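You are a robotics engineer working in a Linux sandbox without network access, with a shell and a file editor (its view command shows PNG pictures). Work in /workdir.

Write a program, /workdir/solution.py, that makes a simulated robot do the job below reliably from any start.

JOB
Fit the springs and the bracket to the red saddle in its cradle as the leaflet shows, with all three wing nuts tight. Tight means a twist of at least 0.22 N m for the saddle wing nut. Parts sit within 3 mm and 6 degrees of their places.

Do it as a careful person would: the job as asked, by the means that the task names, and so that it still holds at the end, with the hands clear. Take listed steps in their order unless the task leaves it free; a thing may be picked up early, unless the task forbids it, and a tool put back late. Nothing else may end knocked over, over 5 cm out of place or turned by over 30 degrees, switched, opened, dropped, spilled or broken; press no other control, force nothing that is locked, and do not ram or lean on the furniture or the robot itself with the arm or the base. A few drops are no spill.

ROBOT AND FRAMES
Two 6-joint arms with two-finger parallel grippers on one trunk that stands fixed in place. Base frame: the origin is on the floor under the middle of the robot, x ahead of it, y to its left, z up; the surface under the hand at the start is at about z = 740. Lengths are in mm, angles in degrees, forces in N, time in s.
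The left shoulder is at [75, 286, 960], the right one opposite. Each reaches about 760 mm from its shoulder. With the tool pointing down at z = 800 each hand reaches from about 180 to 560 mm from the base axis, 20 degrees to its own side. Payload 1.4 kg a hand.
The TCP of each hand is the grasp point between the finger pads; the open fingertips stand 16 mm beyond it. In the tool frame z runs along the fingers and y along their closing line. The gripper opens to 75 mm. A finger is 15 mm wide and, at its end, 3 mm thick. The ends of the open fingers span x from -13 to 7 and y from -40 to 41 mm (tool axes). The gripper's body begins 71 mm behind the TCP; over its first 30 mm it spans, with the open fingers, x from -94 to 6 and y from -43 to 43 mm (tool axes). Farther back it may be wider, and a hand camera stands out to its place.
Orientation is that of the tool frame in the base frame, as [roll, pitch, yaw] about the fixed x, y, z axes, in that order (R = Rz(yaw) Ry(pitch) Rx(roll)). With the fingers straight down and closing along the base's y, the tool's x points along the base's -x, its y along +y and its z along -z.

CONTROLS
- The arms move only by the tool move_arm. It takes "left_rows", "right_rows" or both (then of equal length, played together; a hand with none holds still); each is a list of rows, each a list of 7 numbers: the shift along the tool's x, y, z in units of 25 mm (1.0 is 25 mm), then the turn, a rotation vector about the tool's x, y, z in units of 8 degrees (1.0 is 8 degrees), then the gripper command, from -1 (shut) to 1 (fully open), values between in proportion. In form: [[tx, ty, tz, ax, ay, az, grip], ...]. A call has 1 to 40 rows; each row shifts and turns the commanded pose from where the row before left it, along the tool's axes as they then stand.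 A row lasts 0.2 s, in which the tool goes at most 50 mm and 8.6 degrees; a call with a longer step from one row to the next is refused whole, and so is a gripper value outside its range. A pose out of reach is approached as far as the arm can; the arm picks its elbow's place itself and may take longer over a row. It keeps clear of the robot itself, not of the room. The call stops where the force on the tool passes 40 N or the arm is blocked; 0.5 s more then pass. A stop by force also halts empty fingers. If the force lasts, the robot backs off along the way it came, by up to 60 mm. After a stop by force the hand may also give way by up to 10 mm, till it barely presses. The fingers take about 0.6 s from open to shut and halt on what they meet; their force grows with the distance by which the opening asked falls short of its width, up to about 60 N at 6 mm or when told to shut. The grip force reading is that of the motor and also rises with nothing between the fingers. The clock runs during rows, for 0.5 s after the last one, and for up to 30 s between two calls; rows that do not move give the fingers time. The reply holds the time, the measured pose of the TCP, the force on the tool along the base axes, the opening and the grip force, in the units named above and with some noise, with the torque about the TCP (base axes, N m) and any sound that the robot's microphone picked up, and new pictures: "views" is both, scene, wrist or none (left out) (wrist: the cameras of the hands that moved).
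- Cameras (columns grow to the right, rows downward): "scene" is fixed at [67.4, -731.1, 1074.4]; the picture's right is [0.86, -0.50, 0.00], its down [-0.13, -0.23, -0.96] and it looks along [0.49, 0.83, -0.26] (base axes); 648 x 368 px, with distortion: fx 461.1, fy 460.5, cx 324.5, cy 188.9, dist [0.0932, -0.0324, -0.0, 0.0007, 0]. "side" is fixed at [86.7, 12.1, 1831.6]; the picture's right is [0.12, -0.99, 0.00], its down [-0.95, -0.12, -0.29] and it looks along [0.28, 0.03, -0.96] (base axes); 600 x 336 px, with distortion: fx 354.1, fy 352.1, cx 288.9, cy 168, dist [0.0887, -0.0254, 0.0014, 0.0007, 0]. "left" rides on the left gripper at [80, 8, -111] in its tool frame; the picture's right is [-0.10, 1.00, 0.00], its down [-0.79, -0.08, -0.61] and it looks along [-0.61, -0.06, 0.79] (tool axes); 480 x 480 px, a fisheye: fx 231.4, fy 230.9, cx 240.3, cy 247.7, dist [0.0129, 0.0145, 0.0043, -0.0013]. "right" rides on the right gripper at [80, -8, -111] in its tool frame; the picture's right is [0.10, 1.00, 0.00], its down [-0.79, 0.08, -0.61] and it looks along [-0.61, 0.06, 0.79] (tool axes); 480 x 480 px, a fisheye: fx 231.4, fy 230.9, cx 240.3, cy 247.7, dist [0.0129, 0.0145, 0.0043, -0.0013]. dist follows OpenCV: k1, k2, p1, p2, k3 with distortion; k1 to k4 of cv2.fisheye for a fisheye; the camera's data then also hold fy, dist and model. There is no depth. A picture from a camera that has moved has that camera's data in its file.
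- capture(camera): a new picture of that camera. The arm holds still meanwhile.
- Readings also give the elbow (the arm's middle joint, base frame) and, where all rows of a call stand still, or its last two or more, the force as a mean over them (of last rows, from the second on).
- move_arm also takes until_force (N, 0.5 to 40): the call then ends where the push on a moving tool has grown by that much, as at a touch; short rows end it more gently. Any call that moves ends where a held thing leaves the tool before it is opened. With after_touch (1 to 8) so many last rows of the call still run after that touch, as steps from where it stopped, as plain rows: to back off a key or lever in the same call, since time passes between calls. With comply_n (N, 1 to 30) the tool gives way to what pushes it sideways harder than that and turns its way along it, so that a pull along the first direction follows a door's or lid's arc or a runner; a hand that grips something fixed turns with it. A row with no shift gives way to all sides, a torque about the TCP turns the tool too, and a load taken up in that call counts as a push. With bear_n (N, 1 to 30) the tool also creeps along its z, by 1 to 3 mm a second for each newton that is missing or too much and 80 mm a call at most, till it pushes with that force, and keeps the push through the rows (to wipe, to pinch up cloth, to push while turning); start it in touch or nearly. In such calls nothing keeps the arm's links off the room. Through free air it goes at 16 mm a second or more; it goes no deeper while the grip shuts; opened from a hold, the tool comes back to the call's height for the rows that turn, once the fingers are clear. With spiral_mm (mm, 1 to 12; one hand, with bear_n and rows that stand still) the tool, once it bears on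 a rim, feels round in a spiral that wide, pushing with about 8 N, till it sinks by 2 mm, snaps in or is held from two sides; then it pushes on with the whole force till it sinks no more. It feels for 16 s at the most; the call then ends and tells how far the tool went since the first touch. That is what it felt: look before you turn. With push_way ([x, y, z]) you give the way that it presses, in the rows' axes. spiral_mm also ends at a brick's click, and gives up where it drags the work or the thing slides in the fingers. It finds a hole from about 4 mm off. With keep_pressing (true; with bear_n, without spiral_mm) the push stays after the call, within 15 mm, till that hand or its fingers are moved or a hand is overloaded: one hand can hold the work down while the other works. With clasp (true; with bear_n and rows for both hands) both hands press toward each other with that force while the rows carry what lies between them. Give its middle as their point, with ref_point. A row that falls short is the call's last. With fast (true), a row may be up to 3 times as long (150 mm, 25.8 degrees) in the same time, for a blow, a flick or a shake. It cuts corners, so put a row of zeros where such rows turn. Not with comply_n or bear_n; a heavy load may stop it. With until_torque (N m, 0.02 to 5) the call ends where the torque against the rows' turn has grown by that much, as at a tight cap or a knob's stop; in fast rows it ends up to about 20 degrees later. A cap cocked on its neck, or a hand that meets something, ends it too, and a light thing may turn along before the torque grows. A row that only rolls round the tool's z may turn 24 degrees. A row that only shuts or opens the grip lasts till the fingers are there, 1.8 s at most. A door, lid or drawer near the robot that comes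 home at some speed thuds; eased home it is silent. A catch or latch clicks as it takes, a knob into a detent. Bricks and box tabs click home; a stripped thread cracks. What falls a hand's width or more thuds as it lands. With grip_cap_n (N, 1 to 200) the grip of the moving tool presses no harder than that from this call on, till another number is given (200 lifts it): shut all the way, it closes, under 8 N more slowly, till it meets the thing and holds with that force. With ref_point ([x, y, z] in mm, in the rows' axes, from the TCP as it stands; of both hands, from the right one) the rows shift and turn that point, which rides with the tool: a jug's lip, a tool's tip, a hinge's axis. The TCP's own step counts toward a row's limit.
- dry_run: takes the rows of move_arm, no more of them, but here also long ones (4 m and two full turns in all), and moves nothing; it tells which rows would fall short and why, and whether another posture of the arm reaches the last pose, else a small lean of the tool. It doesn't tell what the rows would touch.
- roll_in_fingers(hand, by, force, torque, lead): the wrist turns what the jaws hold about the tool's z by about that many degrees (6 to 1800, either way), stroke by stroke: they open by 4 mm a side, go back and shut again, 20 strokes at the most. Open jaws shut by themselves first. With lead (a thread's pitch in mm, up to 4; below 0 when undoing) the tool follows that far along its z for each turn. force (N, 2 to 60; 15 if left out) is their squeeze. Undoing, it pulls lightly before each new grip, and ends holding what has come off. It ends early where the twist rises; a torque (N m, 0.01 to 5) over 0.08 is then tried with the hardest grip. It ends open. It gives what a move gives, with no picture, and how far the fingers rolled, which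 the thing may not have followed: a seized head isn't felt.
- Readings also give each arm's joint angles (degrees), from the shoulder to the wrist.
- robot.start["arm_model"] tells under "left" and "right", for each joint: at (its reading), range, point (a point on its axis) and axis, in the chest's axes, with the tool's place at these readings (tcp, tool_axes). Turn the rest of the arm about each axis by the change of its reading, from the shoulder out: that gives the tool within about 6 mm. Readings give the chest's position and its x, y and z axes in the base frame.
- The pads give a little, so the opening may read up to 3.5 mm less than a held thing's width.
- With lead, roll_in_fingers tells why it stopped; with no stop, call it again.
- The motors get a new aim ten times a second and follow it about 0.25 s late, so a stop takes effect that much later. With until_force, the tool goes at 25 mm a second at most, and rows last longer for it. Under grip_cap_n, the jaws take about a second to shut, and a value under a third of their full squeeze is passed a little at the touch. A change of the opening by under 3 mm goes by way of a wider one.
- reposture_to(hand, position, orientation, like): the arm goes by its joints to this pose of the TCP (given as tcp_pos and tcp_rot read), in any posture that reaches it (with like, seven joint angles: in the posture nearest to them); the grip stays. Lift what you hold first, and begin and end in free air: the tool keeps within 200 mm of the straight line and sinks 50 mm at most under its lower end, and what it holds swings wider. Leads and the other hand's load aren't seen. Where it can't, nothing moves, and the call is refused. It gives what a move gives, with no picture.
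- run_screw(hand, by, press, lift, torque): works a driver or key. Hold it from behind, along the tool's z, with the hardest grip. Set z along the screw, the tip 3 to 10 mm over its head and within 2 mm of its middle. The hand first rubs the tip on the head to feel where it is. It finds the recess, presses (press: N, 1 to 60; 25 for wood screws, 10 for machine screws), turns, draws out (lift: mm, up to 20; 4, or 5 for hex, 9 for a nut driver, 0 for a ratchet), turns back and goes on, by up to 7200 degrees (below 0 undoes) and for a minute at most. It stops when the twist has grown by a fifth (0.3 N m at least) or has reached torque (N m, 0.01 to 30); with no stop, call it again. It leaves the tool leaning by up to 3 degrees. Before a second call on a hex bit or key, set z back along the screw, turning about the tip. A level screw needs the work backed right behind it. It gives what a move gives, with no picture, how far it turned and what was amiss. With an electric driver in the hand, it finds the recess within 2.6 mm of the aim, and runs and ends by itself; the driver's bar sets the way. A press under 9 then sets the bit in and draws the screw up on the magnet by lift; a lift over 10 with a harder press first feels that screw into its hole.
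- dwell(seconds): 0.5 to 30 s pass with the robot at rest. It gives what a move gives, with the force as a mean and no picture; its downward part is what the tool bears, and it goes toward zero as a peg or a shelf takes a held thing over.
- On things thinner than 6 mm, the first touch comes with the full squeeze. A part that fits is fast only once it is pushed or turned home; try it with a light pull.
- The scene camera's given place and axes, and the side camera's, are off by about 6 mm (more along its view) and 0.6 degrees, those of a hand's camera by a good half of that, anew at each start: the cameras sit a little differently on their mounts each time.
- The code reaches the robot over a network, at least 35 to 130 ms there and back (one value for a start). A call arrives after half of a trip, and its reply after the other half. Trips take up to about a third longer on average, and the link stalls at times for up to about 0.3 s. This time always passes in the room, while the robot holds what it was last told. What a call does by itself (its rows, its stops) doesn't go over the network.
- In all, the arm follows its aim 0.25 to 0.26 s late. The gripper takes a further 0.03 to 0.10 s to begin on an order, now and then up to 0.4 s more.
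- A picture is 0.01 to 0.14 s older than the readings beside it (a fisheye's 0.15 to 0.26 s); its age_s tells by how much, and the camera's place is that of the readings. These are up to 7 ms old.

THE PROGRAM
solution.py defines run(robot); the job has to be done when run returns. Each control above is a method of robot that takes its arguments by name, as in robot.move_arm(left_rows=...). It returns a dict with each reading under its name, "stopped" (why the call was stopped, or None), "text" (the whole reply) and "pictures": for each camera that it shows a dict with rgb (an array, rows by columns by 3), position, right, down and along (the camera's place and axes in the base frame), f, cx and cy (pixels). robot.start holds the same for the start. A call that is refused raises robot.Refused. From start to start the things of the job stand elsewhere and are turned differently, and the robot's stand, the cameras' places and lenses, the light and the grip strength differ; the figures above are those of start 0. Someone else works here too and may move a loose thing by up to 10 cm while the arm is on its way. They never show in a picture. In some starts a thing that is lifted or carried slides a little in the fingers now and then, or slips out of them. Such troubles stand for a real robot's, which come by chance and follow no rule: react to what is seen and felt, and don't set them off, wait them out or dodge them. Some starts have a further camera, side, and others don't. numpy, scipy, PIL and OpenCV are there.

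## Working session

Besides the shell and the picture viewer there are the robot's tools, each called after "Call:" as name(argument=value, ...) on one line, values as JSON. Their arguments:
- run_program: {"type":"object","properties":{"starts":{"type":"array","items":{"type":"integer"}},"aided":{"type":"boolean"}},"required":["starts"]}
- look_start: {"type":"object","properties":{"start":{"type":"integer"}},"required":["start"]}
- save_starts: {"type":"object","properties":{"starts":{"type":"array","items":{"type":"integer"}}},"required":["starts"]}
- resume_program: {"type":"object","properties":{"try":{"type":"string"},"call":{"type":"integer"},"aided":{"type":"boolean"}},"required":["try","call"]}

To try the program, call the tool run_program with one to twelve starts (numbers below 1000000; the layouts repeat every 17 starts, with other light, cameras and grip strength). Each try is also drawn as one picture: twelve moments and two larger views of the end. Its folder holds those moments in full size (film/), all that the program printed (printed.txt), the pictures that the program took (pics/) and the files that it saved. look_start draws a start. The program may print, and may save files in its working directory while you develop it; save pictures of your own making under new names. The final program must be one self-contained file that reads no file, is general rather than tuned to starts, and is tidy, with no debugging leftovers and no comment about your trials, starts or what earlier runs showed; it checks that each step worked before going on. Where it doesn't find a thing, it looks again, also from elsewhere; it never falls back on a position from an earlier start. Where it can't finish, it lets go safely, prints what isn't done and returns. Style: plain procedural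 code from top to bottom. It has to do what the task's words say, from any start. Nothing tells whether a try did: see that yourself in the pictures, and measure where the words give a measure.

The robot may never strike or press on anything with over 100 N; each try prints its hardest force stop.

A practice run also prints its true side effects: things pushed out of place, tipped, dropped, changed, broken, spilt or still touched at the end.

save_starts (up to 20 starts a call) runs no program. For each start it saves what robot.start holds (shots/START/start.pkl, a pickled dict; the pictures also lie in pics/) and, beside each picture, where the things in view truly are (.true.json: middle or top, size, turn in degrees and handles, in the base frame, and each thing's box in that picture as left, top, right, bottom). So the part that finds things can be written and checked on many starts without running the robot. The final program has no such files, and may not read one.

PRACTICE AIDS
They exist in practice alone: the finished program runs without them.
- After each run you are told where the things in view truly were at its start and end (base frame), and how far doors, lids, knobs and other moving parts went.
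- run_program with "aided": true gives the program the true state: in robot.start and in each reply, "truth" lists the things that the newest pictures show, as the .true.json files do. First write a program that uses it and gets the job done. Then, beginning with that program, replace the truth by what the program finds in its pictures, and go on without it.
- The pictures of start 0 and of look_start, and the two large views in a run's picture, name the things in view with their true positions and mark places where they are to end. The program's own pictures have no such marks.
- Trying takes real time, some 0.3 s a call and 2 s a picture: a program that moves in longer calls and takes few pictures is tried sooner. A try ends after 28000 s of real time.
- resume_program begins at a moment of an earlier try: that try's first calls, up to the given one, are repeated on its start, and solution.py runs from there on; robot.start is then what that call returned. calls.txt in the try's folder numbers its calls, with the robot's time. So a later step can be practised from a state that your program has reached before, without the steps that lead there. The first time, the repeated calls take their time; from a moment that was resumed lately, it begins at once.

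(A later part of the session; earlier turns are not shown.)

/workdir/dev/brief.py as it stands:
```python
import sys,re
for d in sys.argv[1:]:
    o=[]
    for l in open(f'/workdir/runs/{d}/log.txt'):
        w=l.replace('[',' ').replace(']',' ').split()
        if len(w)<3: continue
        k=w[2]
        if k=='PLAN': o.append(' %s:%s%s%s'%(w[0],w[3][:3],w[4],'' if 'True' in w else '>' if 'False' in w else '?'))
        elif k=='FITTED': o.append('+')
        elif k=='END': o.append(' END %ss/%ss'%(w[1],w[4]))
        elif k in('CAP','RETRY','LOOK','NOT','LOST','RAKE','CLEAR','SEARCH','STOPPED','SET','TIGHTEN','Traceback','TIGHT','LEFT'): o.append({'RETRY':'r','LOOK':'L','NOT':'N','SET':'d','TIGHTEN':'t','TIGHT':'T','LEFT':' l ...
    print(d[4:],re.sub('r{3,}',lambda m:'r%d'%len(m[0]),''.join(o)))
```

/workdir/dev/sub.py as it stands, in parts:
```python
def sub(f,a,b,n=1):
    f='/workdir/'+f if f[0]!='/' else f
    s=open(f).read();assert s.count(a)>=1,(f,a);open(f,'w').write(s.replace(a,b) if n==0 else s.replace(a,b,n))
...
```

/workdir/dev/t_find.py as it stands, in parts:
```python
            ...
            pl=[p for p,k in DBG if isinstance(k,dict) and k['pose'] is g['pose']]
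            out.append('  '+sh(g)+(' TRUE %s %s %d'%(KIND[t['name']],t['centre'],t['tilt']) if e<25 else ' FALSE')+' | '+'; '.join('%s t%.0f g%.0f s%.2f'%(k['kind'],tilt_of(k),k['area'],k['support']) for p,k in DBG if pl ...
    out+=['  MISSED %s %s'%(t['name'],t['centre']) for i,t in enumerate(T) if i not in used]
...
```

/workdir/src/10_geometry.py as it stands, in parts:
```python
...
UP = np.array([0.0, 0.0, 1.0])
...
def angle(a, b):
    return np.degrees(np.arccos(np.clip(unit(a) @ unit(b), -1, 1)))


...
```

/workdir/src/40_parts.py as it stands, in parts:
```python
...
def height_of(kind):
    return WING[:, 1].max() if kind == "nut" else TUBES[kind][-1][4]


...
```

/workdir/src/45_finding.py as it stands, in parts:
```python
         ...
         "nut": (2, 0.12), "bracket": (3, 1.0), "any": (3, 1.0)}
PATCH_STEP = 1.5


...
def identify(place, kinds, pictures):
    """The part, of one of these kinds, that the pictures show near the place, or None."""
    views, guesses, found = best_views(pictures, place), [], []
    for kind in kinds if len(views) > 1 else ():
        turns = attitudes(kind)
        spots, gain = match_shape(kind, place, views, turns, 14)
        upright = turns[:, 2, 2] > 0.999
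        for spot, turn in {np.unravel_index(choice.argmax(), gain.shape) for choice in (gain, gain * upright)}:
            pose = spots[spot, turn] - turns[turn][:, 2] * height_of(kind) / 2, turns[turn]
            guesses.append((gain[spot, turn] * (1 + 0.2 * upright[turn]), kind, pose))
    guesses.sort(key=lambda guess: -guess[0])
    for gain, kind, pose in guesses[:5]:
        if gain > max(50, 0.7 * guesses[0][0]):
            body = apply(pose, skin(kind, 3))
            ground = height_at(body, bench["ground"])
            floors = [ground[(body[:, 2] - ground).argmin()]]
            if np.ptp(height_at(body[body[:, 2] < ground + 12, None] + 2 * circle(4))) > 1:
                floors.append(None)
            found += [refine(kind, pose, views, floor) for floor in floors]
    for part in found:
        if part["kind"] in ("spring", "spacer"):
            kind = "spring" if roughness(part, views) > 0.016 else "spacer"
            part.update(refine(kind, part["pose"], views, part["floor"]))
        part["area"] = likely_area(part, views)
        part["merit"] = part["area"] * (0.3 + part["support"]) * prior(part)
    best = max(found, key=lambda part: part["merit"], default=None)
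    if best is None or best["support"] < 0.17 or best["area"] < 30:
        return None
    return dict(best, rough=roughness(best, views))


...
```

```bash
cd /workdir; time python dev/t_fake.py 2>&1 | tail -20; grep -v "^\[[0-9]* 0\]   " tmp/log.txt | cut -c1-170 | tail -70
```

```text
[2 0] PLAN pad 0 [313.46  12.01 746.5 ] tilt 0.00 left grip 11.17 lean 5.00 w 32 True 15.88
[12 0] PUT ON pad 0 4.77 [-9.48 46.49 71.69 59.56  5.23 91.03]
[32 0] FITTED pad 0 [0. 0. 0.] tilt 0.00 sup 0.80 
[32 0] PLAN pad 1 [551.82 -78.77 755.5 ] tilt 0.00 left grip 8.85 lean 35.00 w 32 True 12.20
[45 0] PUT ON pad 1 3.36 [  1.51  13.37 127.19  18.57  30.61  56.93]
[62 0] FITTED pad 1 [0. 0. 0.] tilt 0.00 sup 0.80 
[62 0] PLAN pad 2 [733.67 -83.27 746.5 ] tilt 0.00
[62 0] RAKE pad [733.67 -83.27 746.5 ] [13.18 76.85 54.4  -7.   -4.4  85.75] [0.  0.  9.5]
[70 0] LOOK [702.25 -93.38 746.5 ]
[78 0] PLAN pad 2 [407.4  253.45 764.5 ] tilt 0.00 left grip 10.58 lean 12.50 w 32 True 15.74
[90 0] PUT ON pad 2 5.16 [-30.86  45.45  73.12  49.33   8.1   39.06]
[107 0] FITTED pad 2 [0. 0. 0.] tilt 0.00 sup 0.80 
[107 0] PLAN spring 0 [ 364.54 -295.11  760.  ] tilt 0.00 right grip 11.20 lean 5.00 w 28 False 11.92
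[117 0] SET DOWN spring [ 346.05 -109.46  785.09] [ 31.02  33.36 108.19  34.27   1.86  29.44]
[124 0] PLAN spring 0 [ 348.07 -109.92  769.  ] tilt 0.00 left grip 10.90 lean 12.50 w 28 True 16.06
[134 0] PUT ON spring 0 5.16 [-6.06 42.96 72.45 49.89  2.14  9.33]
[149 0] FITTED spring 0 [0. 0. 0.] tilt 0.00 sup 0.80 
[149 0] PLAN spring 1 [ 693.54 -225.65  760.  ] tilt 0.00 right grip 9.50 lean 47.50 w 28 True 11.73
[159 0] PUT ON spring 1 2.21 [58.2  60.24 52.34 19.23  1.82  0.66]
[178 0] FITTED spring 1 [0. 0. 0.] tilt 0.00 sup 0.80 
[178 0] PLAN spacer 2 [631.42 -63.03 770.5 ] tilt 0.00 right grip 9.89 lean 37.50 w 26 False 10.61
[187 0] SET DOWN spacer [ 342.33 -109.45  787.97] [ 41.32  18.39 138.9   -7.18  23.22  33.4 ]
[193 0] PLAN spacer 2 [ 348.02 -109.94  770.5 ] tilt 0.00 left grip 10.90 lean 12.50 w 26 True 16.03
[203 0] PUT ON spacer 2 5.14 [-30.42  43.2   71.34  50.6    0.02   0.11]
[221 0] FITTED spacer 2 [0. 0. 0.] tilt 0.00 sup 0.80 
[221 0] PLAN cup 0 [310.43 168.33 745.  ] tilt 0.00 left grip 10.90 lean 12.50 w 31.00 True 16.06
[231 0] PUT ON cup 0 5.15 [-6.35 44.58 74.63 49.26  8.87 43.47]
[248 0] FITTED cup 0 [0. 0. 0.] tilt 0.00 sup 0.80 
[248 0] PLAN cup 1 [ 477.27 -106.04  754.  ] tilt 0.00 left grip 10.30 lean 27.50 w 31.00 True 14.26
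[261 0] PUT ON cup 1 3.96 [ -2.04  15.17 122.58  24.48  23.33  55.27]
[278 0] FITTED cup 1 [0. 0. 0.] tilt 0.00 sup 0.80 
[278 0] PLAN bracket 2 [574.63 501.91 777.  ] tilt 0.00 left grip 10.59 lean 20.00 w 22.40 True 15.15
[292 0] PUT ON bracket 2 4.56 [-14.83  28.55  97.28  36.38  13.13  39.35]
[310 0] FITTED bracket 2 [0. 0. 0.] tilt 0.00 sup 0.80 
[310 0] PLAN washer 0 [375.3  -70.09 750.  ] tilt 0.00 left grip 6.88 lean 5.00 w 22 True 11.58
[320 0] PUT ON washer 0 4.66 [ -2.2   46.25  72.11  59.62  -4.72 -91.63]
[340 0] FITTED washer 0 [0. 0. 0.] tilt 0.00 sup 0.80 
[340 0] PLAN washer 1 [ 364.91 -154.25  750.  ] tilt 0.00 left grip 4.93 lean 0.00 w 22 True 10.18
[357 0] PUT ON washer 1 4.95 [ -0.92  24.17 109.71  44.1    0.33 -80.41]
[377 0] FITTED washer 1 [0. 0. 0.] tilt 0.00 sup 0.80 
[377 0] PLAN washer 2 [ 497.79 -157.48  750.  ] tilt 0.00 right grip 7.41 lean 0.00 w 22 False 9.51
[389 0] SET DOWN washer [349.07 -69.46 764.  ] [34.56 43.75 96.05 40.27 -0.76 33.08]
[395 0] PLAN washer 2 [348.4  -70.27 750.  ] tilt 0.00 left grip 7.26 lean 5.00 w 22 True 11.90
[406 0] PUT ON washer 2 4.60 [-34.14  47.24  70.33  60.27   5.21  91.45]
[426 0] FITTED washer 2 [0. 0. 0.] tilt 0.00 sup 0.80 
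[426 0] PLAN nut 0 [ 471.07 -283.58  751.5 ] tilt 0.00 right grip 11.00 lean 2.50 w 41.00 False 13.10
[437 0] SET DOWN nut [346.14 -69.46 773.61] [35.4  40.37 99.19 38.46  0.71 33.9 ]
[443 0] PLAN nut 0 [348.14 -69.94 760.5 ] tilt 0.00 left grip 11.00 lean 10.00 w 17.00 True 16.19
[454 0] PUT ON nut 0 5.25 [ -5.08  46.55  71.21  51.78  -5.6  -34.16]
[473 0] FITTED nut 0 [0. 0. 0.] tilt 0.00 sup 0.80 
[473 0] TIGHTEN 0 ('left', 15, np.float64(-95.86007674944062), np.float64(84.13992325055938))
[558 0] PLAN nut 1 [ 571.43 -155.12  760.5 ] tilt 0.00 right grip 10.70 lean 17.50 w 41.00 False 12.80
[569 0] SET DOWN nut [345.48 -69.48 773.57] [ 39.6   31.67 114.43  20.28  10.43  36.79]
[575 0] PLAN nut 1 [348.11 -69.97 760.5 ] tilt 0.00 left grip 11.19 lean 5.00 w 17.00 True 16.83
[587 0] PUT ON nut 1 5.64 [ -7.41  27.07 104.39  41.5   -0.48  -6.87]
[603 0] FITTED nut 1 [0. 0. 0.] tilt 0.00 sup 0.80 
[603 0] TIGHTEN 1 ('left', 15, np.float64(-97.76193929797172), np.float64(82.23806070202828))
[683 0] PLAN nut 2 [ 293.11 -227.12  748.46] tilt 119.22 right grip -2.11 lean 55.00 w 41.00 False -4.19
[695 0] SET DOWN nut [344.61 -66.41 774.63] [ 61.93  54.21  96.6   45.9   42.1  -68.13]
[701 0] PLAN nut 2 [345.4 -67.4 760.5] tilt 0.00 left grip 11.00 lean 10.00 w 17.00 True 16.13
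[713 0] PUT ON nut 2 5.18 [-29.4   47.63  69.26  52.53  -5.43 -33.41]
[732 0] FITTED nut 2 [0. 0. 0.] tilt 0.00 sup 0.80 
[732 0] TIGHTEN 2 ('left', 15, np.float64(-119.85751824228774), np.float64(60.14248175771226))
[821 0] LEFT 0
[821 0] END real 91 s, pics 123
real	1m32.343s
user	1m34.030s
sys	0m1.910s
```

```bash
cd /workdir; cat > tmp/e.py <<'EOF'
import sys;sys.path.insert(0,'dev')
from sub import sub,cut
f='src/45_finding.py'
sub(f,'''PATCH_STEP = 1.5
''','''LEAST_AREA = {"pad": 150, "cup": 120, "spring": 250, "spacer": 200, "washer": 50, "nut": 40}
PATCH_STEP = 1.5
''')
sub(f,'''        upright = turns[:, 2, 2] > 0.999
        for spot, turn in {np.unravel_index(choice.argmax(), gain.shape) for choice in (gain, gain * upright)}:
            pose = spots[spot, turn] - turns[turn][:, 2] * height_of(kind) / 2, turns[turn]
            guesses.append((gain[spot, turn] * (1 + 0.2 * upright[turn]), kind, pose))
    guesses.sort(key=lambda guess: -guess[0])
    for gain, kind, pose in guesses[:5]:
''','''        stances = np.digitize(angle(turns[:, :, 2], UP), [1, 60, 120, 179])
        for stance in set(stances):
            spot, turn = np.unravel_index((gain * (stances == stance)).argmax(), gain.shape)
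            pose = spots[spot, turn] - turns[turn][:, 2] * height_of(kind) / 2, turns[turn]
            guesses.append((gain[spot, turn] * (1 + 0.2 * (stance == 0)), kind, pose))
    guesses.sort(key=lambda guess: -guess[0])
    for gain, kind, pose in guesses[:7]:
''')
sub(f,'''best["area"] < 30:''','''best["area"] < LEAST_AREA[best["kind"]]:''')
EOF
cat dev/sub.py; python tmp/e.py; export OMP_NUM_THREADS=1 OPENBLAS_NUM_THREADS=1; (python dev/t_find.py 0 > tmp/f0.txt 2>&1 &  python dev/t_find.py 1 > tmp/f1.txt 2>&1; wait); cut -c1-260 tmp/f0.txt tmp/f1.txt
```

```text
def sub(f,a,b,n=1):
    f='/workdir/'+f if f[0]!='/' else f
    s=open(f).read();assert s.count(a)>=1,(f,a);open(f,'w').write(s.replace(a,b) if n==0 else s.replace(a,b,n))
def cut(f,a,b,new):
    s=open(f).read();i=s.index(a);j=s.index(b,i+1) if b else len(s);open(f,'w').write(s[:i]+new+s[j:])
Traceback (most recent call last):
  File "/workdir/dev/t_find.py", line 8, in <module>
    P=good_pics(d);T=[t for t in LAY[int(d.split('start')[1])%17] if 'block' not in t['name']];t0=time.time();DBG.clear();parts.clear()
                                                                                                              ^^^
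NameError: name 'DBG' is not defined
Traceback (most recent call last):
  File "/workdir/dev/t_find.py", line 8, in <module>
    P=good_pics(d);T=[t for t in LAY[int(d.split('start')[1])%17] if 'block' not in t['name']];t0=time.time();DBG.clear();parts.clear()
                                                                                                              ^^^
NameError: name 'DBG' is not defined
```

```bash
cd /workdir; cat dev/aid.py | head -20; cat >> dev/lib.py <<'EOF'
DBG=[]
_refine,_identify=refine,identify
def refine(*a):
    r=_refine(*a);DBG.append((DBG_PLACE[0],r));return r
DBG_PLACE=[None]
def identify(place,*a):
    DBG_PLACE[0]=place;return _identify(place,*a)
EOF
sed -i "s/if pl and p is pl\[0\] and isinstance(k,dict) and k is not g and e<25/if pl and p is pl[0] and 'area' in k and k['pose'] is not g['pose'] and e<25/" dev/t_find.py
export OMP_NUM_THREADS=1 OPENBLAS_NUM_THREADS=1; (python dev/t_find.py 0 > tmp/f0.txt 2>&1 &  python dev/t_find.py 1 > tmp/f1.txt 2>&1; wait); cut -c1-220 tmp/f0.txt tmp/f1.txt
```

```text
KIND={'rubber pad':'pad','coil spring':'spring','nose spacer':'spacer','spring cup':'cup','saddle bracket':'bracket','saddle washer':'washer','saddle wing nut':'nut','pedal block':'block'}
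def truth_parts(T,P=None):
    out=[]
    for t in T:
        if t['name'] in KIND:
            k=KIND[t['name']];R=rot([0,0,t['yaw']+(90 if k=='bracket' else 0)])@rot([t['tilt'],0,0]);c=np.array(t['centre'],float)
            pose=(c-R@[0,-22.5*(k=='bracket'),height_of(k)/2],R)
            if t['tilt']<3:
                z=height_at(pose[0]);pose[0][2]=z if abs(z-pose[0][2])<2 else t['foot_top_z'][0]
                if P:
                    Q=sorted(P,key=lambda p:np.linalg.norm(p['camera'][0]-c))[:7]
                    pose,_=fit_pose(partial(part_outline,k),pose,Q,[3,3,.001,.001,.001,5],[4,2,1.5])
            out.append(dict(kind=k,pose=pose,tilt=t['tilt'],truth=t))
    return out
== 006_start17 18.1 s spr:0.037 spr:0.058 spa:0.009 min support 0.50
== 006_start24 26.2 s spr:0.044 spr:0.057 spa:0.005 min support 0.48
  spring[629, -61, 754] t90 g696 s0.40 TRUE spring [635.0, -62.0, 754.0] 90 | spring t0 g546 s0.31; spring t90 g690 s0.40; spring t0 g509 s0.32; spring t90 g675 s0.38; spring t0 g244 s0.31
  pad[636, -151, 746] t0 g336 s0.38 TRUE pad [642.0, -152.0, 746.0] 0 | pad t180 g277 s0.22; pad t0 g332 s0.38; pad t180 g270 s0.26
  spacer[676, -22, 761] t0 g674 s0.56 TRUE spacer [682.0, -22.0, 762.0] 0 | spacer t0 g669 s0.55; spacer t0 g652 s0.53; spacer t90 g606 s0.29; spacer t0 g669 s0.55; spacer t90 g601 s0.29
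== 004_start22 20.1 s spr:0.073 spr:0.126 spa:0.006 min support 0.52
  spring[533, 1, 761] t50 g544 s0.47 TRUE spring [535.0, 3.0, 762.0] 57 | spring t90 g506 s0.38; spring t76 g470 s0.40; spring t90 g323 s0.39; spring t45 g498 s0.44; spring t0 g298 s0.44; spring t3 g283 s0.45; spring t90
  nut[691, -162, 751] t0 g111 s0.60 TRUE nut [697.0, -158.0, 751.0] 0 | nut t0 g110 s0.40; nut t119 g96 s0.34
== 007_start35 20.0 s spa:0.004 spr:0.114 spr:0.092 min support 0.50
== 007_start37 25.0 s spr:0.263 spa:0.009 spr:0.069 min support 0.42
  nut[377, 0, 747] t119 g319 s0.39 TRUE nut [378.0, 1.0, 749.0] 85 | spring t90 g145 s0.33; spring t88 g174 s0.31; spring t0 g102 s0.25; spring t2 g100 s0.24; nut t101 g323 s0.36; spring t90 g173 s0.34; spring t50 g75 s0
  nut[614, 412, 758] t67 g72 s0.28 FALSE | 
== 007_start40 15.2 s spr:0.086 spr:0.025 spa:0.007 min support 0.43
== 007_start43 19.9 s spr:0.059 spa:0.008 spr:0.043 min support 0.45
  MISSED spring cup [536.0, -65.0, 749.0]
== 007_start47 20.6 s spr:0.104 spa:0.008 spr:0.056 min support 0.46
== 007_start49 19.8 s spr:0.077 spa:0.005 spr:0.034 min support 0.39
  bracket[531, 515, 777] t0 g0 s0.56 TRUE bracket [516.0, 515.0, 777.0] 0 | 
  cup[699, -95, 745] t0 g254 s0.33 TRUE cup [710.0, -94.0, 745.0] 0 | cup t180 g274 s0.42; cup t0 g226 s0.34; cup t180 g240 s0.38
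  pad[728, -230, 746] t0 g239 s0.32 TRUE pad [739.0, -234.0, 746.0] 0 | pad t0 g223 s0.34; pad t180 g178 s0.22; pad t180 g185 s0.22
== 006_start18 18.2 s spa:0.005 spr:0.083 spr:0.125 min support 0.45
  nut[359, -98, 755] t50 g120 s0.56 TRUE nut [360.0, -98.0, 755.0] 42 | nut t42 g103 s0.29; nut t115 g66 s0.27; nut t62 g116 s0.36; nut t0 g91 s0.27; nut t12 g107 s0.32; nut t119 g106 s0.30; nut t158 g109 s0.27; nut t180
== 006_start27 21.0 s spr:0.067 spr:0.101 spa:0.007 min support 0.43
  MISSED rubber pad [269.0, -220.0, 746.0]
== 004_start29 19.4 s spa:0.008 spr:0.015 spr:0.036 min support 0.49
  spacer[776, -321, 761] t0 g501 s0.38 TRUE spring [782.0, -323.0, 760.0] 0 | spacer t0 g498 s0.38; spacer t0 g499 s0.38; spacer t90 g503 s0.40; spacer t0 g501 s0.37; spacer t90 g500 s0.41
== 007_start36 20.8 s spa:0.006 spr:0.081 spr:0.032 min support 0.42
  bracket[594, 418, 777] t0 g0 s0.62 TRUE bracket [578.0, 414.0, 777.0] 0 | 
== 007_start38 18.9 s spr:0.060 spa:0.006 spr:0.055 min support 0.45
== 007_start42 20.3 s spa:0.005 spr:0.063 spr:0.041 min support 0.49
== 007_start45 19.3 s spr:0.123 spa:0.006 spr:0.176 min support 0.42
  cup[698, -106, 745] t0 g306 s0.52 TRUE cup [705.0, -104.0, 745.0] 0 | cup t180 g319 s0.55; cup t180 g272 s0.36; cup t0 g300 s0.50
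  spring[552, 3, 764] t48 g492 s0.51 TRUE spring [555.0, 3.0, 762.0] 57 | spring t90 g380 s0.40; spring t64 g488 s0.42; spring t90 g325 s0.41; spring t45 g484 s0.45; spring t0 g297 s0.42; spring t90 g407 s0.36; spring t6
== 007_start48 21.4 s spr:0.038 spr:0.024 spa:0.010 min support 0.40
  nut[411, 48, 754] t8 g184 s0.44 TRUE nut [414.0, 48.0, 753.0] 17 | nut t0 g152 s0.29; nut t0 g144 s0.34; nut t27 g173 s0.41; nut t118 g137 s0.28; nut t81 g165 s0.29
== 007_start50 23.2 s spr:0.035 spr:0.074 spa:0.006 min support 0.33
  bracket[453, 435, 777] t0 g0 s0.74 FALSE | 
  MISSED saddle bracket [388.0, 459.0, 777.0]
```

Call:
run_program(starts=[204,209,210,213,218,219,220,217,206,208], aided=true)

```text
start 204: the program ran to its end; ended at 916 s after 349 calls; force stops 0; side effects: none; picture: runs/013_start204/film.png
truly, at the start (base frame, mm): rubber pad middle [303.0, 40.0, 746.0], turned 40.0 degrees; saddle washer middle [409.0, -56.0, 758.0], turned -77.0 degrees; rubber pad middle [646.0, -154.0, 753.0], turned -20.0 degrees; saddle washer middle [460.0, -151.0, 750.0], turned -75.0 degrees; rubber pad middle [346.0, -79.0, 755.0], turned 120.0 degrees; saddle washer middle [410.0, -165.0, 750.0], turned -98.0 degrees; coil spring middle [426.0, -252.0, 760.0], turned -111.0 degrees; spring cup middle [474.0, -70.0, 754.0], turned 108.0 degrees; coil spring middle [739.0, -126.0, 760.0], turned 38.0 degrees; spring cup middle [708.0, -221.0, 745.0], turned -104.0 degrees; nose spacer middle [502.0, -207.0, 771.0], turned 9.0 degrees; saddle bracket middle [487.0, 528.0, 777.0], turned -97.0 degrees; saddle wing nut middle [541.0, -117.0, 760.0], turned -103.0 degrees; saddle wing nut middle [358.0, -162.0, 760.0], turned 64.0 degrees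; saddle wing nut middle [328.0, -288.0, 751.0], turned -126.0 degrees; pedal block middle [445.0, -335.0, 776.0], turned -80.0 degrees
truly, at the end (base frame, mm): rubber pad middle [524.0, 251.0, 764.0], turned 120.0 degrees; saddle washer middle [409.0, -56.0, 758.0], turned -77.0 degrees; rubber pad middle [466.0, 67.0, 764.0], turned 32.0 degrees; saddle washer middle [460.0, -151.0, 750.0], turned -75.0 degrees; rubber pad middle [408.0, 252.0, 764.0], turned 109.0 degrees; saddle washer middle [410.0, -165.0, 750.0], turned -98.0 degrees; coil spring middle [524.0, 251.0, 786.0], turned -142.0 degrees; spring cup middle [474.0, -70.0, 754.0], turned 108.0 degrees; coil spring middle [739.0, -126.0, 760.0], turned 38.0 degrees; spring cup middle [708.0, -221.0, 745.0], turned -104.0 degrees; nose spacer middle [502.0, -207.0, 771.0], turned 9.0 degrees; saddle bracket middle [487.0, 528.0, 777.0], turned -97.0 degrees; saddle wing nut middle [541.0, -117.0, 760.0], turned -103.0 degrees; saddle wing nut middle [358.0, -162.0, 760.0], turned 64.0 degrees; saddle wing nut middle [328.0, -288.0, 751.0], turned -126.0 degrees; leaflet middle [692.0, 190.0, 873.0], turned -90.0 degrees
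^^^^^^^^^^^^
    return _methods._ptp(a, axis=axis, out=out, **kwargs)
           ~~~~~~~~~~~~~^^^^^^^^^^^^^^^^^^^^^^^^^^^^^^^^^
    umr_maximum(a, axis, None, out, keepdims),
    ~~~~~~~~~~~^^^^^^^^^^^^^^^^^^^^^^^^^^^^^^
ValueError: zero-size array to reduction operation maximum which has no identity

start 209: the program ran to its end; ended at 1624 s after 585 calls; force stops 0; side effects: none; picture: runs/013_start209/film.png
truly, at the start (base frame, mm): rubber pad middle [313.0, 19.0, 746.0], turned 34.0 degrees; saddle washer middle [469.0, -57.0, 750.0], turned -82.0 degrees; rubber pad middle [365.0, -79.0, 755.0], turned -175.0 degrees; saddle washer middle [413.0, -121.0, 758.0], turned -97.0 degrees; rubber pad middle [618.0, -244.0, 746.0], turned 133.0 degrees; saddle washer middle [357.0, -128.0, 750.0], turned -94.0 degrees; coil spring middle [535.0, 3.0, 762.0], turned -10.0 degrees; spring cup middle [475.0, -155.0, 754.0], turned -108.0 degrees; coil spring middle [465.0, -102.0, 769.0], turned 98.0 degrees; spring cup middle [528.0, -81.0, 754.0], turned 171.0 degrees; nose spacer middle [510.0, -211.0, 771.0], turned 73.0 degrees; saddle bracket middle [413.0, 486.0, 777.0], turned -35.0 degrees; saddle wing nut middle [580.0, -87.0, 760.0], turned -95.0 degrees; saddle wing nut middle [312.0, 107.0, 751.0], turned -71.0 degrees; saddle wing nut middle [697.0, -158.0, 751.0], turned 108.0 degrees; knurled nut middle [490.0, -467.0, 874.0], turned -90.0 degrees
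truly, at the end (base frame, mm): rubber pad middle [522.0, 251.0, 764.0], turned -147.0 degrees; saddle washer middle [469.0, -57.0, 750.0], turned -82.0 degrees; rubber pad middle [406.0, 251.0, 764.0], turned -40.0 degrees; saddle washer middle [413.0, -121.0, 758.0], turned -97.0 degrees; rubber pad middle [464.0, 67.0, 764.0], turned 174.0 degrees; saddle washer middle [357.0, -128.0, 750.0], turned -94.0 degrees; coil spring middle [401.0, 207.0, 772.0], turned 6.0 degrees; spring cup middle [475.0, -155.0, 754.0], turned -108.0 degrees; coil spring middle [522.0, 251.0, 786.0], turned 99.0 degrees; spring cup middle [528.0, -81.0, 754.0], turned 171.0 degrees; nose spacer middle [510.0, -211.0, 771.0], turned 73.0 degrees; saddle bracket middle [413.0, 486.0, 777.0], turned -35.0 degrees; saddle wing nut middle [580.0, -87.0, 760.0], turned -95.0 degrees; saddle wing nut middle [312.0, 107.0, 751.0], turned -71.0 degrees; saddle wing nut middle [697.0, -158.0, 751.0], turned 108.0 degrees; knurled nut middle [490.0, -467.0, 874.0], turned -90.0 degrees
Not done: spring on stud 2, spacer on stud 3, cup on stud 1, cup on stud 2, bracket on stud 3, washer on stud 1, washer on stud 2, washer on stud 3, nut on stud 1, nut on stud 2, nut on stud 3

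start 210: the program ran to its end; ended at 1683 s after 751 calls; force stops 0; side effects: seat bracket is still touched; picture: runs/013_start210/film.png
truly, at the start (base frame, mm): rubber pad middle [450.0, -265.0, 746.0], turned 21.0 degrees; saddle washer middle [411.0, -70.0, 750.0], turned -89.0 degrees; rubber pad middle [528.0, -271.0, 746.0], turned 174.0 degrees; saddle washer middle [490.0, -67.0, 750.0], turned -96.0 degrees; rubber pad middle [712.0, -134.0, 746.0], turned -9.0 degrees; saddle washer middle [398.0, -120.0, 756.0], turned -90.0 degrees; coil spring middle [557.0, -65.0, 769.0], turned -71.0 degrees; spring cup middle [670.0, -219.0, 745.0], turned 176.0 degrees; coil spring middle [507.0, -134.0, 769.0], turned -114.0 degrees; spring cup middle [322.0, 99.0, 745.0], turned -90.0 degrees; nose spacer middle [354.0, -311.0, 762.0], turned 6.0 degrees; saddle bracket middle [423.0, 497.0, 777.0], turned 11.0 degrees; saddle wing nut middle [717.0, -64.0, 751.0], turned 28.0 degrees; saddle wing nut middle [312.0, 202.0, 751.0], turned -82.0 degrees; saddle wing nut middle [497.0, -3.0, 752.0], turned 139.0 degrees; knurled nut middle [490.0, -467.0, 874.0], turned -90.0 degrees
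truly, at the end (base frame, mm): rubber pad middle [332.0, 186.0, 785.0], turned -174.0 degrees; saddle washer middle [331.0, 304.0, 830.0], turned -53.0 degrees; rubber pad middle [326.0, 301.0, 781.0], turned 127.0 degrees; saddle washer middle [518.0, 254.0, 823.0], turned -16.0 degrees; rubber pad middle [512.0, 252.0, 767.0], turned 92.0 degrees; saddle washer middle [337.0, 188.0, 834.0], turned -79.0 degrees; coil spring middle [328.0, 302.0, 802.0], turned 22.0 degrees; spring cup middle [336.0, 188.0, 824.0], turned -119.0 degrees; coil spring middle [334.0, 187.0, 806.0], turned -22.0 degrees; spring cup middle [330.0, 303.0, 820.0], turned -178.0 degrees; nose spacer middle [515.0, 252.0, 790.0], turned 42.0 degrees; saddle bracket middle [429.0, 252.0, 856.0], turned 3.0 degrees; saddle wing nut middle [717.0, -64.0, 751.0], turned 28.0 degrees; saddle wing nut middle [332.0, 304.0, 845.0], turned 63.0 degrees; saddle wing nut middle [338.0, 189.0, 853.0], turned -176.0 degrees; red saddle middle [393.0, 248.0, 802.0], turned 3.0 degrees

start 213: the program ran to its end; ended at 1167 s after 492 calls; force stops 0; side effects: seat pad is still touched; picture: runs/013_start213/film.png
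truly, at the start (base frame, mm): rubber pad middle [583.0, -232.0, 755.0], turned -91.0 degrees; saddle washer middle [468.0, -148.0, 750.0], turned -77.0 degrees; rubber pad middle [585.0, -159.0, 755.0], turned 170.0 degrees; saddle washer middle [367.0, -114.0, 750.0], turned -109.0 degrees; rubber pad middle [475.0, -250.0, 755.0], turned -57.0 degrees; saddle washer middle [531.0, -198.0, 750.0], turned -110.0 degrees; coil spring middle [469.0, -193.0, 769.0], turned 84.0 degrees; spring cup middle [536.0, -65.0, 749.0], turned -149.0 degrees; coil spring middle [528.0, -148.0, 769.0], turned -168.0 degrees; spring cup middle [346.0, -335.0, 745.0], turned 59.0 degrees; nose spacer middle [303.0, -230.0, 762.0], turned -73.0 degrees; saddle bracket middle [471.0, 446.0, 777.0], turned 68.0 degrees; saddle wing nut middle [326.0, 104.0, 751.0], turned 4.0 degrees; saddle wing nut middle [717.0, -145.0, 751.0], turned 154.0 degrees; saddle wing nut middle [309.0, 44.0, 751.0], turned -131.0 degrees; pedal block middle [445.0, -385.0, 776.0], turned -80.0 degrees
truly, at the end (base frame, mm): rubber pad middle [588.0, -232.0, 757.0], turned -81.0 degrees; saddle washer middle [468.0, -148.0, 750.0], turned -77.0 degrees; rubber pad middle [389.0, -290.0, 746.0], turned 125.0 degrees; saddle washer middle [367.0, -114.0, 750.0], turned -109.0 degrees; rubber pad middle [523.0, 203.0, 764.0], turned -10.0 degrees; saddle washer middle [531.0, -198.0, 750.0], turned -110.0 degrees; coil spring middle [469.0, -193.0, 769.0], turned 84.0 degrees; spring cup middle [536.0, -65.0, 749.0], turned -149.0 degrees; coil spring middle [528.0, -148.0, 769.0], turned -168.0 degrees; spring cup middle [346.0, -335.0, 745.0], turned 59.0 degrees; nose spacer middle [303.0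, -230.0, 762.0], turned -73.0 degrees; saddle bracket middle [471.0, 446.0, 777.0], turned 68.0 degrees; saddle wing nut middle [326.0, 104.0, 751.0], turned 4.0 degrees; saddle wing nut middle [717.0, -145.0, 751.0], turned 154.0 degrees; saddle wing nut middle [309.0, 44.0, 751.0], turned -131.0 degrees; pedal block middle [445.0, -385.0, 776.0], turned -80.0 degrees

start 218: the program ran to its end; ended at 2003 s after 834 calls; force stops 0; side effects: none; picture: runs/013_start218/film.png
truly, at the start (base frame, mm): rubber pad middle [287.0, -217.0, 746.0], turned -35.0 degrees; saddle washer middle [304.0, -12.0, 750.0], turned -100.0 degrees; rubber pad middle [274.0, 190.0, 746.0], turned 142.0 degrees; saddle washer middle [346.0, -2.0, 755.0], turned -88.0 degrees; rubber pad middle [656.0, -29.0, 746.0], turned -153.0 degrees; saddle washer middle [320.0, -86.0, 750.0], turned -116.0 degrees; coil spring middle [613.0, -189.0, 760.0], turned 32.0 degrees; spring cup middle [545.0, -182.0, 745.0], turned -180.0 degrees; coil spring middle [443.0, -220.0, 760.0], turned -121.0 degrees; spring cup middle [388.0, -216.0, 745.0], turned -172.0 degrees; nose spacer middle [524.0, -43.0, 771.0], turned 108.0 degrees; saddle bracket middle [416.0, 566.0, 777.0], turned 177.0 degrees; saddle wing nut middle [414.0, 48.0, 753.0], turned -51.0 degrees; saddle wing nut middle [264.0, 98.0, 751.0], turned -97.0 degrees; saddle wing nut middle [444.0, -46.0, 760.0], turned 145.0 degrees; pedal block middle [395.0, -285.0, 776.0], turned -80.0 degrees
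truly, at the end (base frame, mm): rubber pad middle [475.0, 302.0, 764.0], turned -37.0 degrees; saddle washer middle [358.0, 303.0, 814.0], turned 63.0 degrees; rubber pad middle [414.0, 119.0, 764.0], turned 59.0 degrees; saddle washer middle [414.0, 119.0, 814.0], turned 52.0 degrees; rubber pad middle [358.0, 304.0, 764.0], turned -85.0 degrees; saddle washer middle [474.0, 302.0, 811.0], turned 68.0 degrees; coil spring middle [359.0, 304.0, 786.0], turned 133.0 degrees; spring cup middle [358.0, 304.0, 804.0], turned -123.0 degrees; coil spring middle [474.0, 302.0, 786.0], turned -121.0 degrees; spring cup middle [457.0, 333.0, 763.0], turned -127.0 degrees; nose spacer middle [414.0, 118.0, 787.0], turned 107.0 degrees; saddle bracket middle [416.0, 211.0, 845.0], turned -90.0 degrees; saddle wing nut middle [414.0, 48.0, 753.0], turned -51.0 degrees; saddle wing nut middle [465.0, 226.0, 769.0], turned 47.0 degrees; saddle wing nut middle [444.0, -46.0, 760.0], turned 145.0 degrees; knurled nut middle [440.0, -483.0, 874.0], turned -90.0 degrees
Not done: nut on stud 1, nut on stud 2, nut on stud 3

start 219: the program ran to its end; ended at 1595 s after 682 calls; force stops 6, the hardest at 48 N; side effects: none; picture: runs/013_start219/film.png
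truly, at the start (base frame, mm): rubber pad middle [528.0, -78.0, 755.0], turned -97.0 degrees; saddle washer middle [377.0, -70.0, 750.0], turned -76.0 degrees; rubber pad middle [330.0, -55.0, 755.0], turned 91.0 degrees; saddle washer middle [440.0, -94.0, 750.0], turned -75.0 degrees; rubber pad middle [739.0, -234.0, 746.0], turned 1.0 degrees; saddle washer middle [412.0, -136.0, 750.0], turned -107.0 degrees; coil spring middle [579.0, -94.0, 769.0], turned -179.0 degrees; spring cup middle [710.0, -94.0, 745.0], turned -79.0 degrees; coil spring middle [324.0, -204.0, 769.0], turned -173.0 degrees; spring cup middle [474.0, -274.0, 745.0], turned 67.0 degrees; nose spacer middle [555.0, -319.0, 762.0], turned -80.0 degrees; saddle bracket middle [516.0, 515.0, 777.0], turned 173.0 degrees; saddle wing nut middle [337.0, -268.0, 751.0], turned -43.0 degrees; saddle wing nut middle [336.0, 29.0, 751.0], turned 69.0 degrees; saddle wing nut middle [362.0, -130.0, 760.0], turned -62.0 degrees; red saddle middle [465.0, 189.0, 789.0], turned -90.0 degrees
truly, at the end (base frame, mm): rubber pad middle [524.0, 253.0, 764.0], turned -96.0 degrees; saddle washer middle [377.0, -70.0, 750.0], turned -76.0 degrees; rubber pad middle [408.0, 252.0, 764.0], turned -64.0 degrees; saddle washer middle [440.0, -94.0, 750.0], turned -75.0 degrees; rubber pad middle [467.0, 69.0, 764.0], turned 61.0 degrees; saddle washer middle [412.0, -136.0, 750.0], turned -107.0 degrees; coil spring middle [431.0, 139.0, 772.0], turned -76.0 degrees; spring cup middle [710.0, -94.0, 745.0], turned -79.0 degrees; coil spring middle [524.0, 253.0, 786.0], turned 146.0 degrees; spring cup middle [474.0, -274.0, 745.0], turned 67.0 degrees; nose spacer middle [555.0, -319.0, 762.0], turned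 -80.0 degrees; saddle bracket middle [516.0, 515.0, 777.0], turned 173.0 degrees; saddle wing nut middle [337.0, -268.0, 751.0], turned -43.0 degrees; saddle wing nut middle [336.0, 29.0, 751.0], turned 69.0 degrees; saddle wing nut middle [362.0, -130.0, 760.0], turned -62.0 degrees; linch pin middle [400.0, 665.0, 772.0], turned -90.0 degrees

start 220: the program ran to its end; ended at 1579 s after 601 calls; force stops 0; side effects: none; picture: runs/013_start220/film.png
truly, at the start (base frame, mm): rubber pad middle [322.0, 120.0, 746.0], turned -54.0 degrees; saddle washer middle [529.0, -133.0, 750.0], turned -104.0 degrees; rubber pad middle [360.0, -230.0, 755.0], turned -174.0 degrees; saddle washer middle [466.0, -123.0, 750.0], turned -102.0 degrees; rubber pad middle [388.0, -357.0, 746.0], turned -98.0 degrees; saddle washer middle [417.0, -168.0, 758.0], turned -74.0 degrees; coil spring middle [579.0, -181.0, 769.0], turned -82.0 degrees; spring cup middle [298.0, -193.0, 745.0], turned 120.0 degrees; coil spring middle [750.0, -115.0, 760.0], turned 119.0 degrees; spring cup middle [673.0, -193.0, 745.0], turned 174.0 degrees; nose spacer middle [471.0, -74.0, 771.0], turned 161.0 degrees; saddle bracket middle [388.0, 459.0, 777.0], turned 101.0 degrees; saddle wing nut middle [365.0, -145.0, 760.0], turned 43.0 degrees; saddle wing nut middle [471.0, -201.0, 760.0], turned 133.0 degrees; saddle wing nut middle [295.0, -88.0, 751.0], turned 136.0 degrees; red saddle middle [465.0, 139.0, 789.0], turned -90.0 degrees
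truly, at the end (base frame, mm): rubber pad middle [523.0, 201.0, 764.0], turned -113.0 degrees; saddle washer middle [529.0, -133.0, 750.0], turned -104.0 degrees; rubber pad middle [408.0, 201.0, 764.0], turned 30.0 degrees; saddle washer middle [466.0, -123.0, 750.0], turned -102.0 degrees; rubber pad middle [466.0, 17.0, 764.0], turned -97.0 degrees; saddle washer middle [417.0, -168.0, 758.0], turned -74.0 degrees; coil spring middle [523.0, 200.0, 786.0], turned -121.0 degrees; spring cup middle [298.0, -193.0, 745.0], turned 120.0 degrees; coil spring middle [408.0, 201.0, 786.0], turned 118.0 degrees; spring cup middle [673.0, -193.0, 745.0], turned 174.0 degrees; nose spacer middle [467.0, 16.0, 788.0], turned 126.0 degrees; saddle bracket middle [388.0, 459.0, 777.0], turned 101.0 degrees; saddle wing nut middle [365.0, -145.0, 760.0], turned 43.0 degrees; saddle wing nut middle [471.0, -201.0, 760.0], turned 133.0 degrees; saddle wing nut middle [295.0, -88.0, 751.0], turned 136.0 degrees; red saddle middle [465.0, 138.0, 789.0], turned -90.0 degrees

start 217: the program ran to its end; ended at 2373 s after 1106 calls; force stops 0; side effects: none; picture: runs/013_start217/film.png
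truly, at the start (base frame, mm): rubber pad middle [556.0, -83.0, 755.0], turned -55.0 degrees; saddle washer middle [413.0, -106.0, 750.0], turned -73.0 degrees; rubber pad middle [362.0, 51.0, 746.0], turned 177.0 degrees; saddle washer middle [410.0, -156.0, 750.0], turned -69.0 degrees; rubber pad middle [717.0, -130.0, 746.0], turned -146.0 degrees; saddle washer middle [534.0, -216.0, 750.0], turned -102.0 degrees; coil spring middle [604.0, -321.0, 760.0], turned 123.0 degrees; spring cup middle [348.0, 125.0, 745.0], turned 162.0 degrees; coil spring middle [756.0, -266.0, 760.0], turned 138.0 degrees; spring cup middle [364.0, -30.0, 745.0], turned 83.0 degrees; nose spacer middle [537.0, -138.0, 771.0], turned 151.0 degrees; saddle bracket middle [474.0, 455.0, 777.0], turned -80.0 degrees; saddle wing nut middle [339.0, -129.0, 751.0], turned 54.0 degrees; saddle wing nut middle [543.0, -299.0, 751.0], turned -36.0 degrees; saddle wing nut middle [378.0, -296.0, 751.0], turned 151.0 degrees; pedal block middle [495.0, -385.0, 776.0], turned -80.0 degrees
truly, at the end (base frame, mm): rubber pad middle [459.0, 203.0, 764.0], turned 68.0 degrees; saddle washer middle [574.0, 202.0, 814.0], turned -22.0 degrees; rubber pad middle [574.0, 202.0, 764.0], turned -150.0 degrees; saddle washer middle [458.0, 202.0, 814.0], turned 50.0 degrees; rubber pad middle [516.0, 19.0, 764.0], turned -153.0 degrees; saddle washer middle [516.0, 18.0, 814.0], turned -24.0 degrees; coil spring middle [573.0, 203.0, 786.0], turned 163.0 degrees; spring cup middle [574.0, 203.0, 804.0], turned -106.0 degrees; coil spring middle [459.0, 202.0, 786.0], turned 163.0 degrees; spring cup middle [458.0, 202.0, 804.0], turned 113.0 degrees; nose spacer middle [516.0, 19.0, 787.0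], turned 69.0 degrees; saddle bracket middle [516.0, 110.0, 846.0], turned -90.0 degrees; saddle wing nut middle [574.0, 202.0, 830.0], turned -141.0 degrees; saddle wing nut middle [543.0, -299.0, 751.0], turned -36.0 degrees; saddle wing nut middle [378.0, -296.0, 751.0], turned 151.0 degrees; red saddle middle [516.0, 140.0, 789.0], turned -90.0 degrees

start 206: the program ran to its end; ended at 871 s after 437 calls; force stops 0; side effects: seat pad is still touched; picture: runs/013_start206/film.png
truly, at the start (base frame, mm): rubber pad middle [368.0, 187.0, 746.0], turned -93.0 degrees; saddle washer middle [548.0, -202.0, 750.0], turned -91.0 degrees; rubber pad middle [592.0, -157.0, 755.0], turned -7.0 degrees; saddle washer middle [504.0, -214.0, 750.0], turned -110.0 degrees; rubber pad middle [553.0, -270.0, 755.0], turned 0.0 degrees; saddle washer middle [495.0, -284.0, 750.0], turned -99.0 degrees; coil spring middle [536.0, -123.0, 769.0], turned -23.0 degrees; spring cup middle [362.0, -83.0, 745.0], turned -46.0 degrees; coil spring middle [482.0, -377.0, 760.0], turned 62.0 degrees; spring cup middle [565.0, -325.0, 746.0], turned -72.0 degrees; nose spacer middle [737.0, -270.0, 762.0], turned -144.0 degrees; saddle bracket middle [578.0, 414.0, 777.0], turned -174.0 degrees; saddle wing nut middle [394.0, -372.0, 751.0], turned 109.0 degrees; saddle wing nut middle [367.0, -334.0, 747.0], turned 152.0 degrees; saddle wing nut middle [344.0, -216.0, 751.0], turned -64.0 degrees; red saddle middle [515.0, 89.0, 789.0], turned -90.0 degrees
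truly, at the end (base frame, mm): rubber pad middle [574.0, 152.0, 764.0], turned -10.0 degrees; saddle washer middle [548.0, -202.0, 750.0], turned -91.0 degrees; rubber pad middle [458.0, 152.0, 764.0], turned -67.0 degrees; saddle washer middle [504.0, -214.0, 750.0], turned -110.0 degrees; rubber pad middle [534.0, -28.0, 848.0], turned 167.0 degrees; saddle washer middle [495.0, -284.0, 750.0], turned -99.0 degrees; coil spring middle [536.0, -123.0, 769.0], turned -23.0 degrees; spring cup middle [362.0, -83.0, 745.0], turned -46.0 degrees; coil spring middle [482.0, -377.0, 760.0], turned 62.0 degrees; spring cup middle [565.0, -325.0, 746.0], turned -72.0 degrees; nose spacer middle [737.0, -270.0, 762.0], turned -144.0 degrees; saddle bracket middle [578.0, 414.0, 777.0], turned -174.0 degrees; saddle wing nut middle [394.0, -372.0, 751.0], turned 109.0 degrees; saddle wing nut middle [367.0, -334.0, 747.0], turned 152.0 degrees; saddle wing nut middle [344.0, -216.0, 751.0], turned -64.0 degrees; red saddle middle [516.0, 89.0, 789.0], turned -90.0 degrees

start 208: the program ran to its end; ended at 1200 s after 512 calls; force stops 0; side effects: none; picture: runs/013_start208/film.png
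truly, at the start (base frame, mm): rubber pad middle [305.0, 22.0, 746.0], turned 51.0 degrees; saddle washer middle [457.0, -67.0, 750.0], turned -101.0 degrees; rubber pad middle [571.0, -84.0, 755.0], turned 164.0 degrees; saddle washer middle [384.0, -140.0, 750.0], turned -80.0 degrees; rubber pad middle [691.0, -125.0, 746.0], turned 132.0 degrees; saddle washer middle [451.0, -121.0, 750.0], turned -105.0 degrees; coil spring middle [733.0, -194.0, 760.0], turned 29.0 degrees; spring cup middle [509.0, -115.0, 754.0], turned -168.0 degrees; coil spring middle [522.0, -276.0, 760.0], turned 43.0 degrees; spring cup middle [321.0, 100.0, 745.0], turned -156.0 degrees; nose spacer middle [597.0, -162.0, 771.0], turned -144.0 degrees; saddle bracket middle [431.0, 471.0, 777.0], turned 177.0 degrees; saddle wing nut middle [539.0, -182.0, 760.0], turned -23.0 degrees; saddle wing nut middle [359.0, -296.0, 751.0], turned 3.0 degrees; saddle wing nut middle [357.0, -9.0, 753.0], turned -79.0 degrees; knurled nut middle [490.0, -467.0, 874.0], turned -90.0 degrees
truly, at the end (base frame, mm): rubber pad middle [524.0, 253.0, 764.0], turned 132.0 degrees; saddle washer middle [457.0, -67.0, 750.0], turned -101.0 degrees; rubber pad middle [408.0, 252.0, 764.0], turned 164.0 degrees; saddle washer middle [384.0, -140.0, 750.0], turned -80.0 degrees; rubber pad middle [467.0, 68.0, 764.0], turned 163.0 degrees; saddle washer middle [451.0, -121.0, 750.0], turned -105.0 degrees; coil spring middle [408.0, 252.0, 786.0], turned 159.0 degrees; spring cup middle [509.0, -115.0, 754.0], turned -168.0 degrees; coil spring middle [550.0, 248.0, 785.0], turned 76.0 degrees; spring cup middle [321.0, 100.0, 745.0], turned -156.0 degrees; nose spacer middle [597.0, -162.0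, 771.0], turned -144.0 degrees; saddle bracket middle [431.0, 471.0, 777.0], turned 177.0 degrees; saddle wing nut middle [539.0, -182.0, 760.0], turned -23.0 degrees; saddle wing nut middle [359.0, -296.0, 751.0], turned 3.0 degrees; saddle wing nut middle [357.0, -9.0, 753.0], turned -79.0 degrees; knurled nut middle [490.0, -467.0, 874.0], turned -90.0 degrees
Not done: spring on stud 2, spacer on stud 3, cup on stud 1, cup on stud 2, bracket on stud 3, washer on stud 1, washer on stud 2, washer on stud 3, nut on stud 1, nut on stud 2, nut on stud 3
```

```bash
cd /workdir; awk 'NR%6==0' tmp/mon.txt | tr '\n' ';'; echo; python dev/brief.py $(ls runs | grep ^013)
```

```text
03:23:21 2889 11.53;03:29:22 2542 1.08;03:35:22 2558 1.54;03:41:22 2122 0.58;03:47:22 1785 0.50;03:53:22 1058 0.14;03:59:23 1058 0.02;04:05:23 1092 0.07;04:11:23 1087 0.05;04:17:23 829 0.07;
start204 LLLLLL 122:pad0+ 150:pad1+ 179:pad2>dL 206:pad2+LLLL 272:spr0>dLL 311:spr0+L(Traceback) END 916s/1277s
start206  66:pad0r5+ 138:pad1r+ 176:pad2r6d 258:pad2r6d 329:pad2r6d 399:pad2r3(CAP) END 871s/1228s
start208  66:pad0+ 94:pad1+ 124:pad2rNL 181:pad2?(RAKE)L 200:pad2+ 229:spr0>d 246:spr0+ 279:spr1L 290:spr1!(LOST)L 313:spr1Nr!(LOST)L(SEARCH)(SEARCH)(SEARCH) left11 END 1200s/1480s
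start209  66:pad0+ 94:pad1+ 121:pad2+LL 170:spr0LL 193:spr0LLL 226:spr0LLL 256:spr0LLL 288:spr0Nr+ 336:spr1>dL 364:spr1NL(SEARCH)L(SEARCH)L(SEARCH)L left11 END 1624s/1839s
start210  65:pad0>d 82:pad0+ 113:pad1>d 131:pad1+ 160:pad2+ 192:spr0Nr+ 243:spr1+ 269:spa2Nr+ 320:cup0+ 351:cup1>d 373:cup1L 386:cup1+ 418:bra2+L 456:was0+ 487:was1>dL 514:was1+ 544:was2+ 575:nut0+t 665:nut1>L 689:nut1>d 706:nut1r+t(CAP) END 1683s/3637s
start213 L 73:pad0>dL 99:pad0L 111:pad0d 128:pad0L 144:pad0L(SEARCH) 202:pad0+ 231:pad1NrNrNrNr3d 381:pad1Nr6d 483:pad1(CAP) END 1167s/1456s
start217 L 75:pad0r6d 144:pad0+ 173:pad1>dL 199:pad1+ 226:pad2L 240:pad2rr+ 296:spr0>d 311:spr0+ 337:spr1L 351:spr1NrNr+ 433:spa2NrNrNrNrNrNrd 596:spa2Nr+ 648:cup0+ 679:cup1+ 708:bra2!(LOST)L 731:bra2+ 759:was0L 783:was0L 810:was0LL 842:was0>dL 870:was0+ 898:was1+ 929:was2>d 948:was2r+L 994:nut0rr+t!(CAP) END 2373s/3605s
start218  66:pad0L 86:pad0L 96:pad0r+ 135:pad1>d 158:pad1L 172:pad1+(SEARCH) 247:pad2+ 277:spr0+ 310:spr1Nr+ 365:spa2+ 396:cup0rr+ 442:cup1>L 454:cup1>d 471:cup1+ 501:bra2!(LOST)L 524:bra2+L 563:was0+ 592:was1+ 620:was2>dL 646:was2L 667:was2+LL 713:nut0r+t left3 END 2003s/3372s
start219  64:pad0L 76:pad0r+ 115:pad1>L 126:pad1?(RAKE)L 140:pad1?(RAKE)L 162:pad1?(RAKE)L 182:pad1?(RAKE)L(SEARCH) 240:pad1+ 277:pad2!!!r!!!rr+L 356:spr0>dL 383:spr0+ 408:spr1NrNrNrNL(SEARCH)(SEARCH)(SEARCH)(CAP) END 1594s/1910s
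start220  64:pad0+ 92:pad1r3!(LOST)L 144:pad1+ 173:pad2+L 214:spr0+ 241:spr1L 253:spr1>dL 279:spr1+ 314:spa2+ 340:cup0L 352:cup0L 366:cup0L 379:cup0L 408:cup0L(SEARCH) 465:cup0L 477:cup0L 491:cup0L 504:cup0L 517:cup0L(SEARCH) 576:cup0L 588:cup0L(CAP) END 1579s/1821s
```

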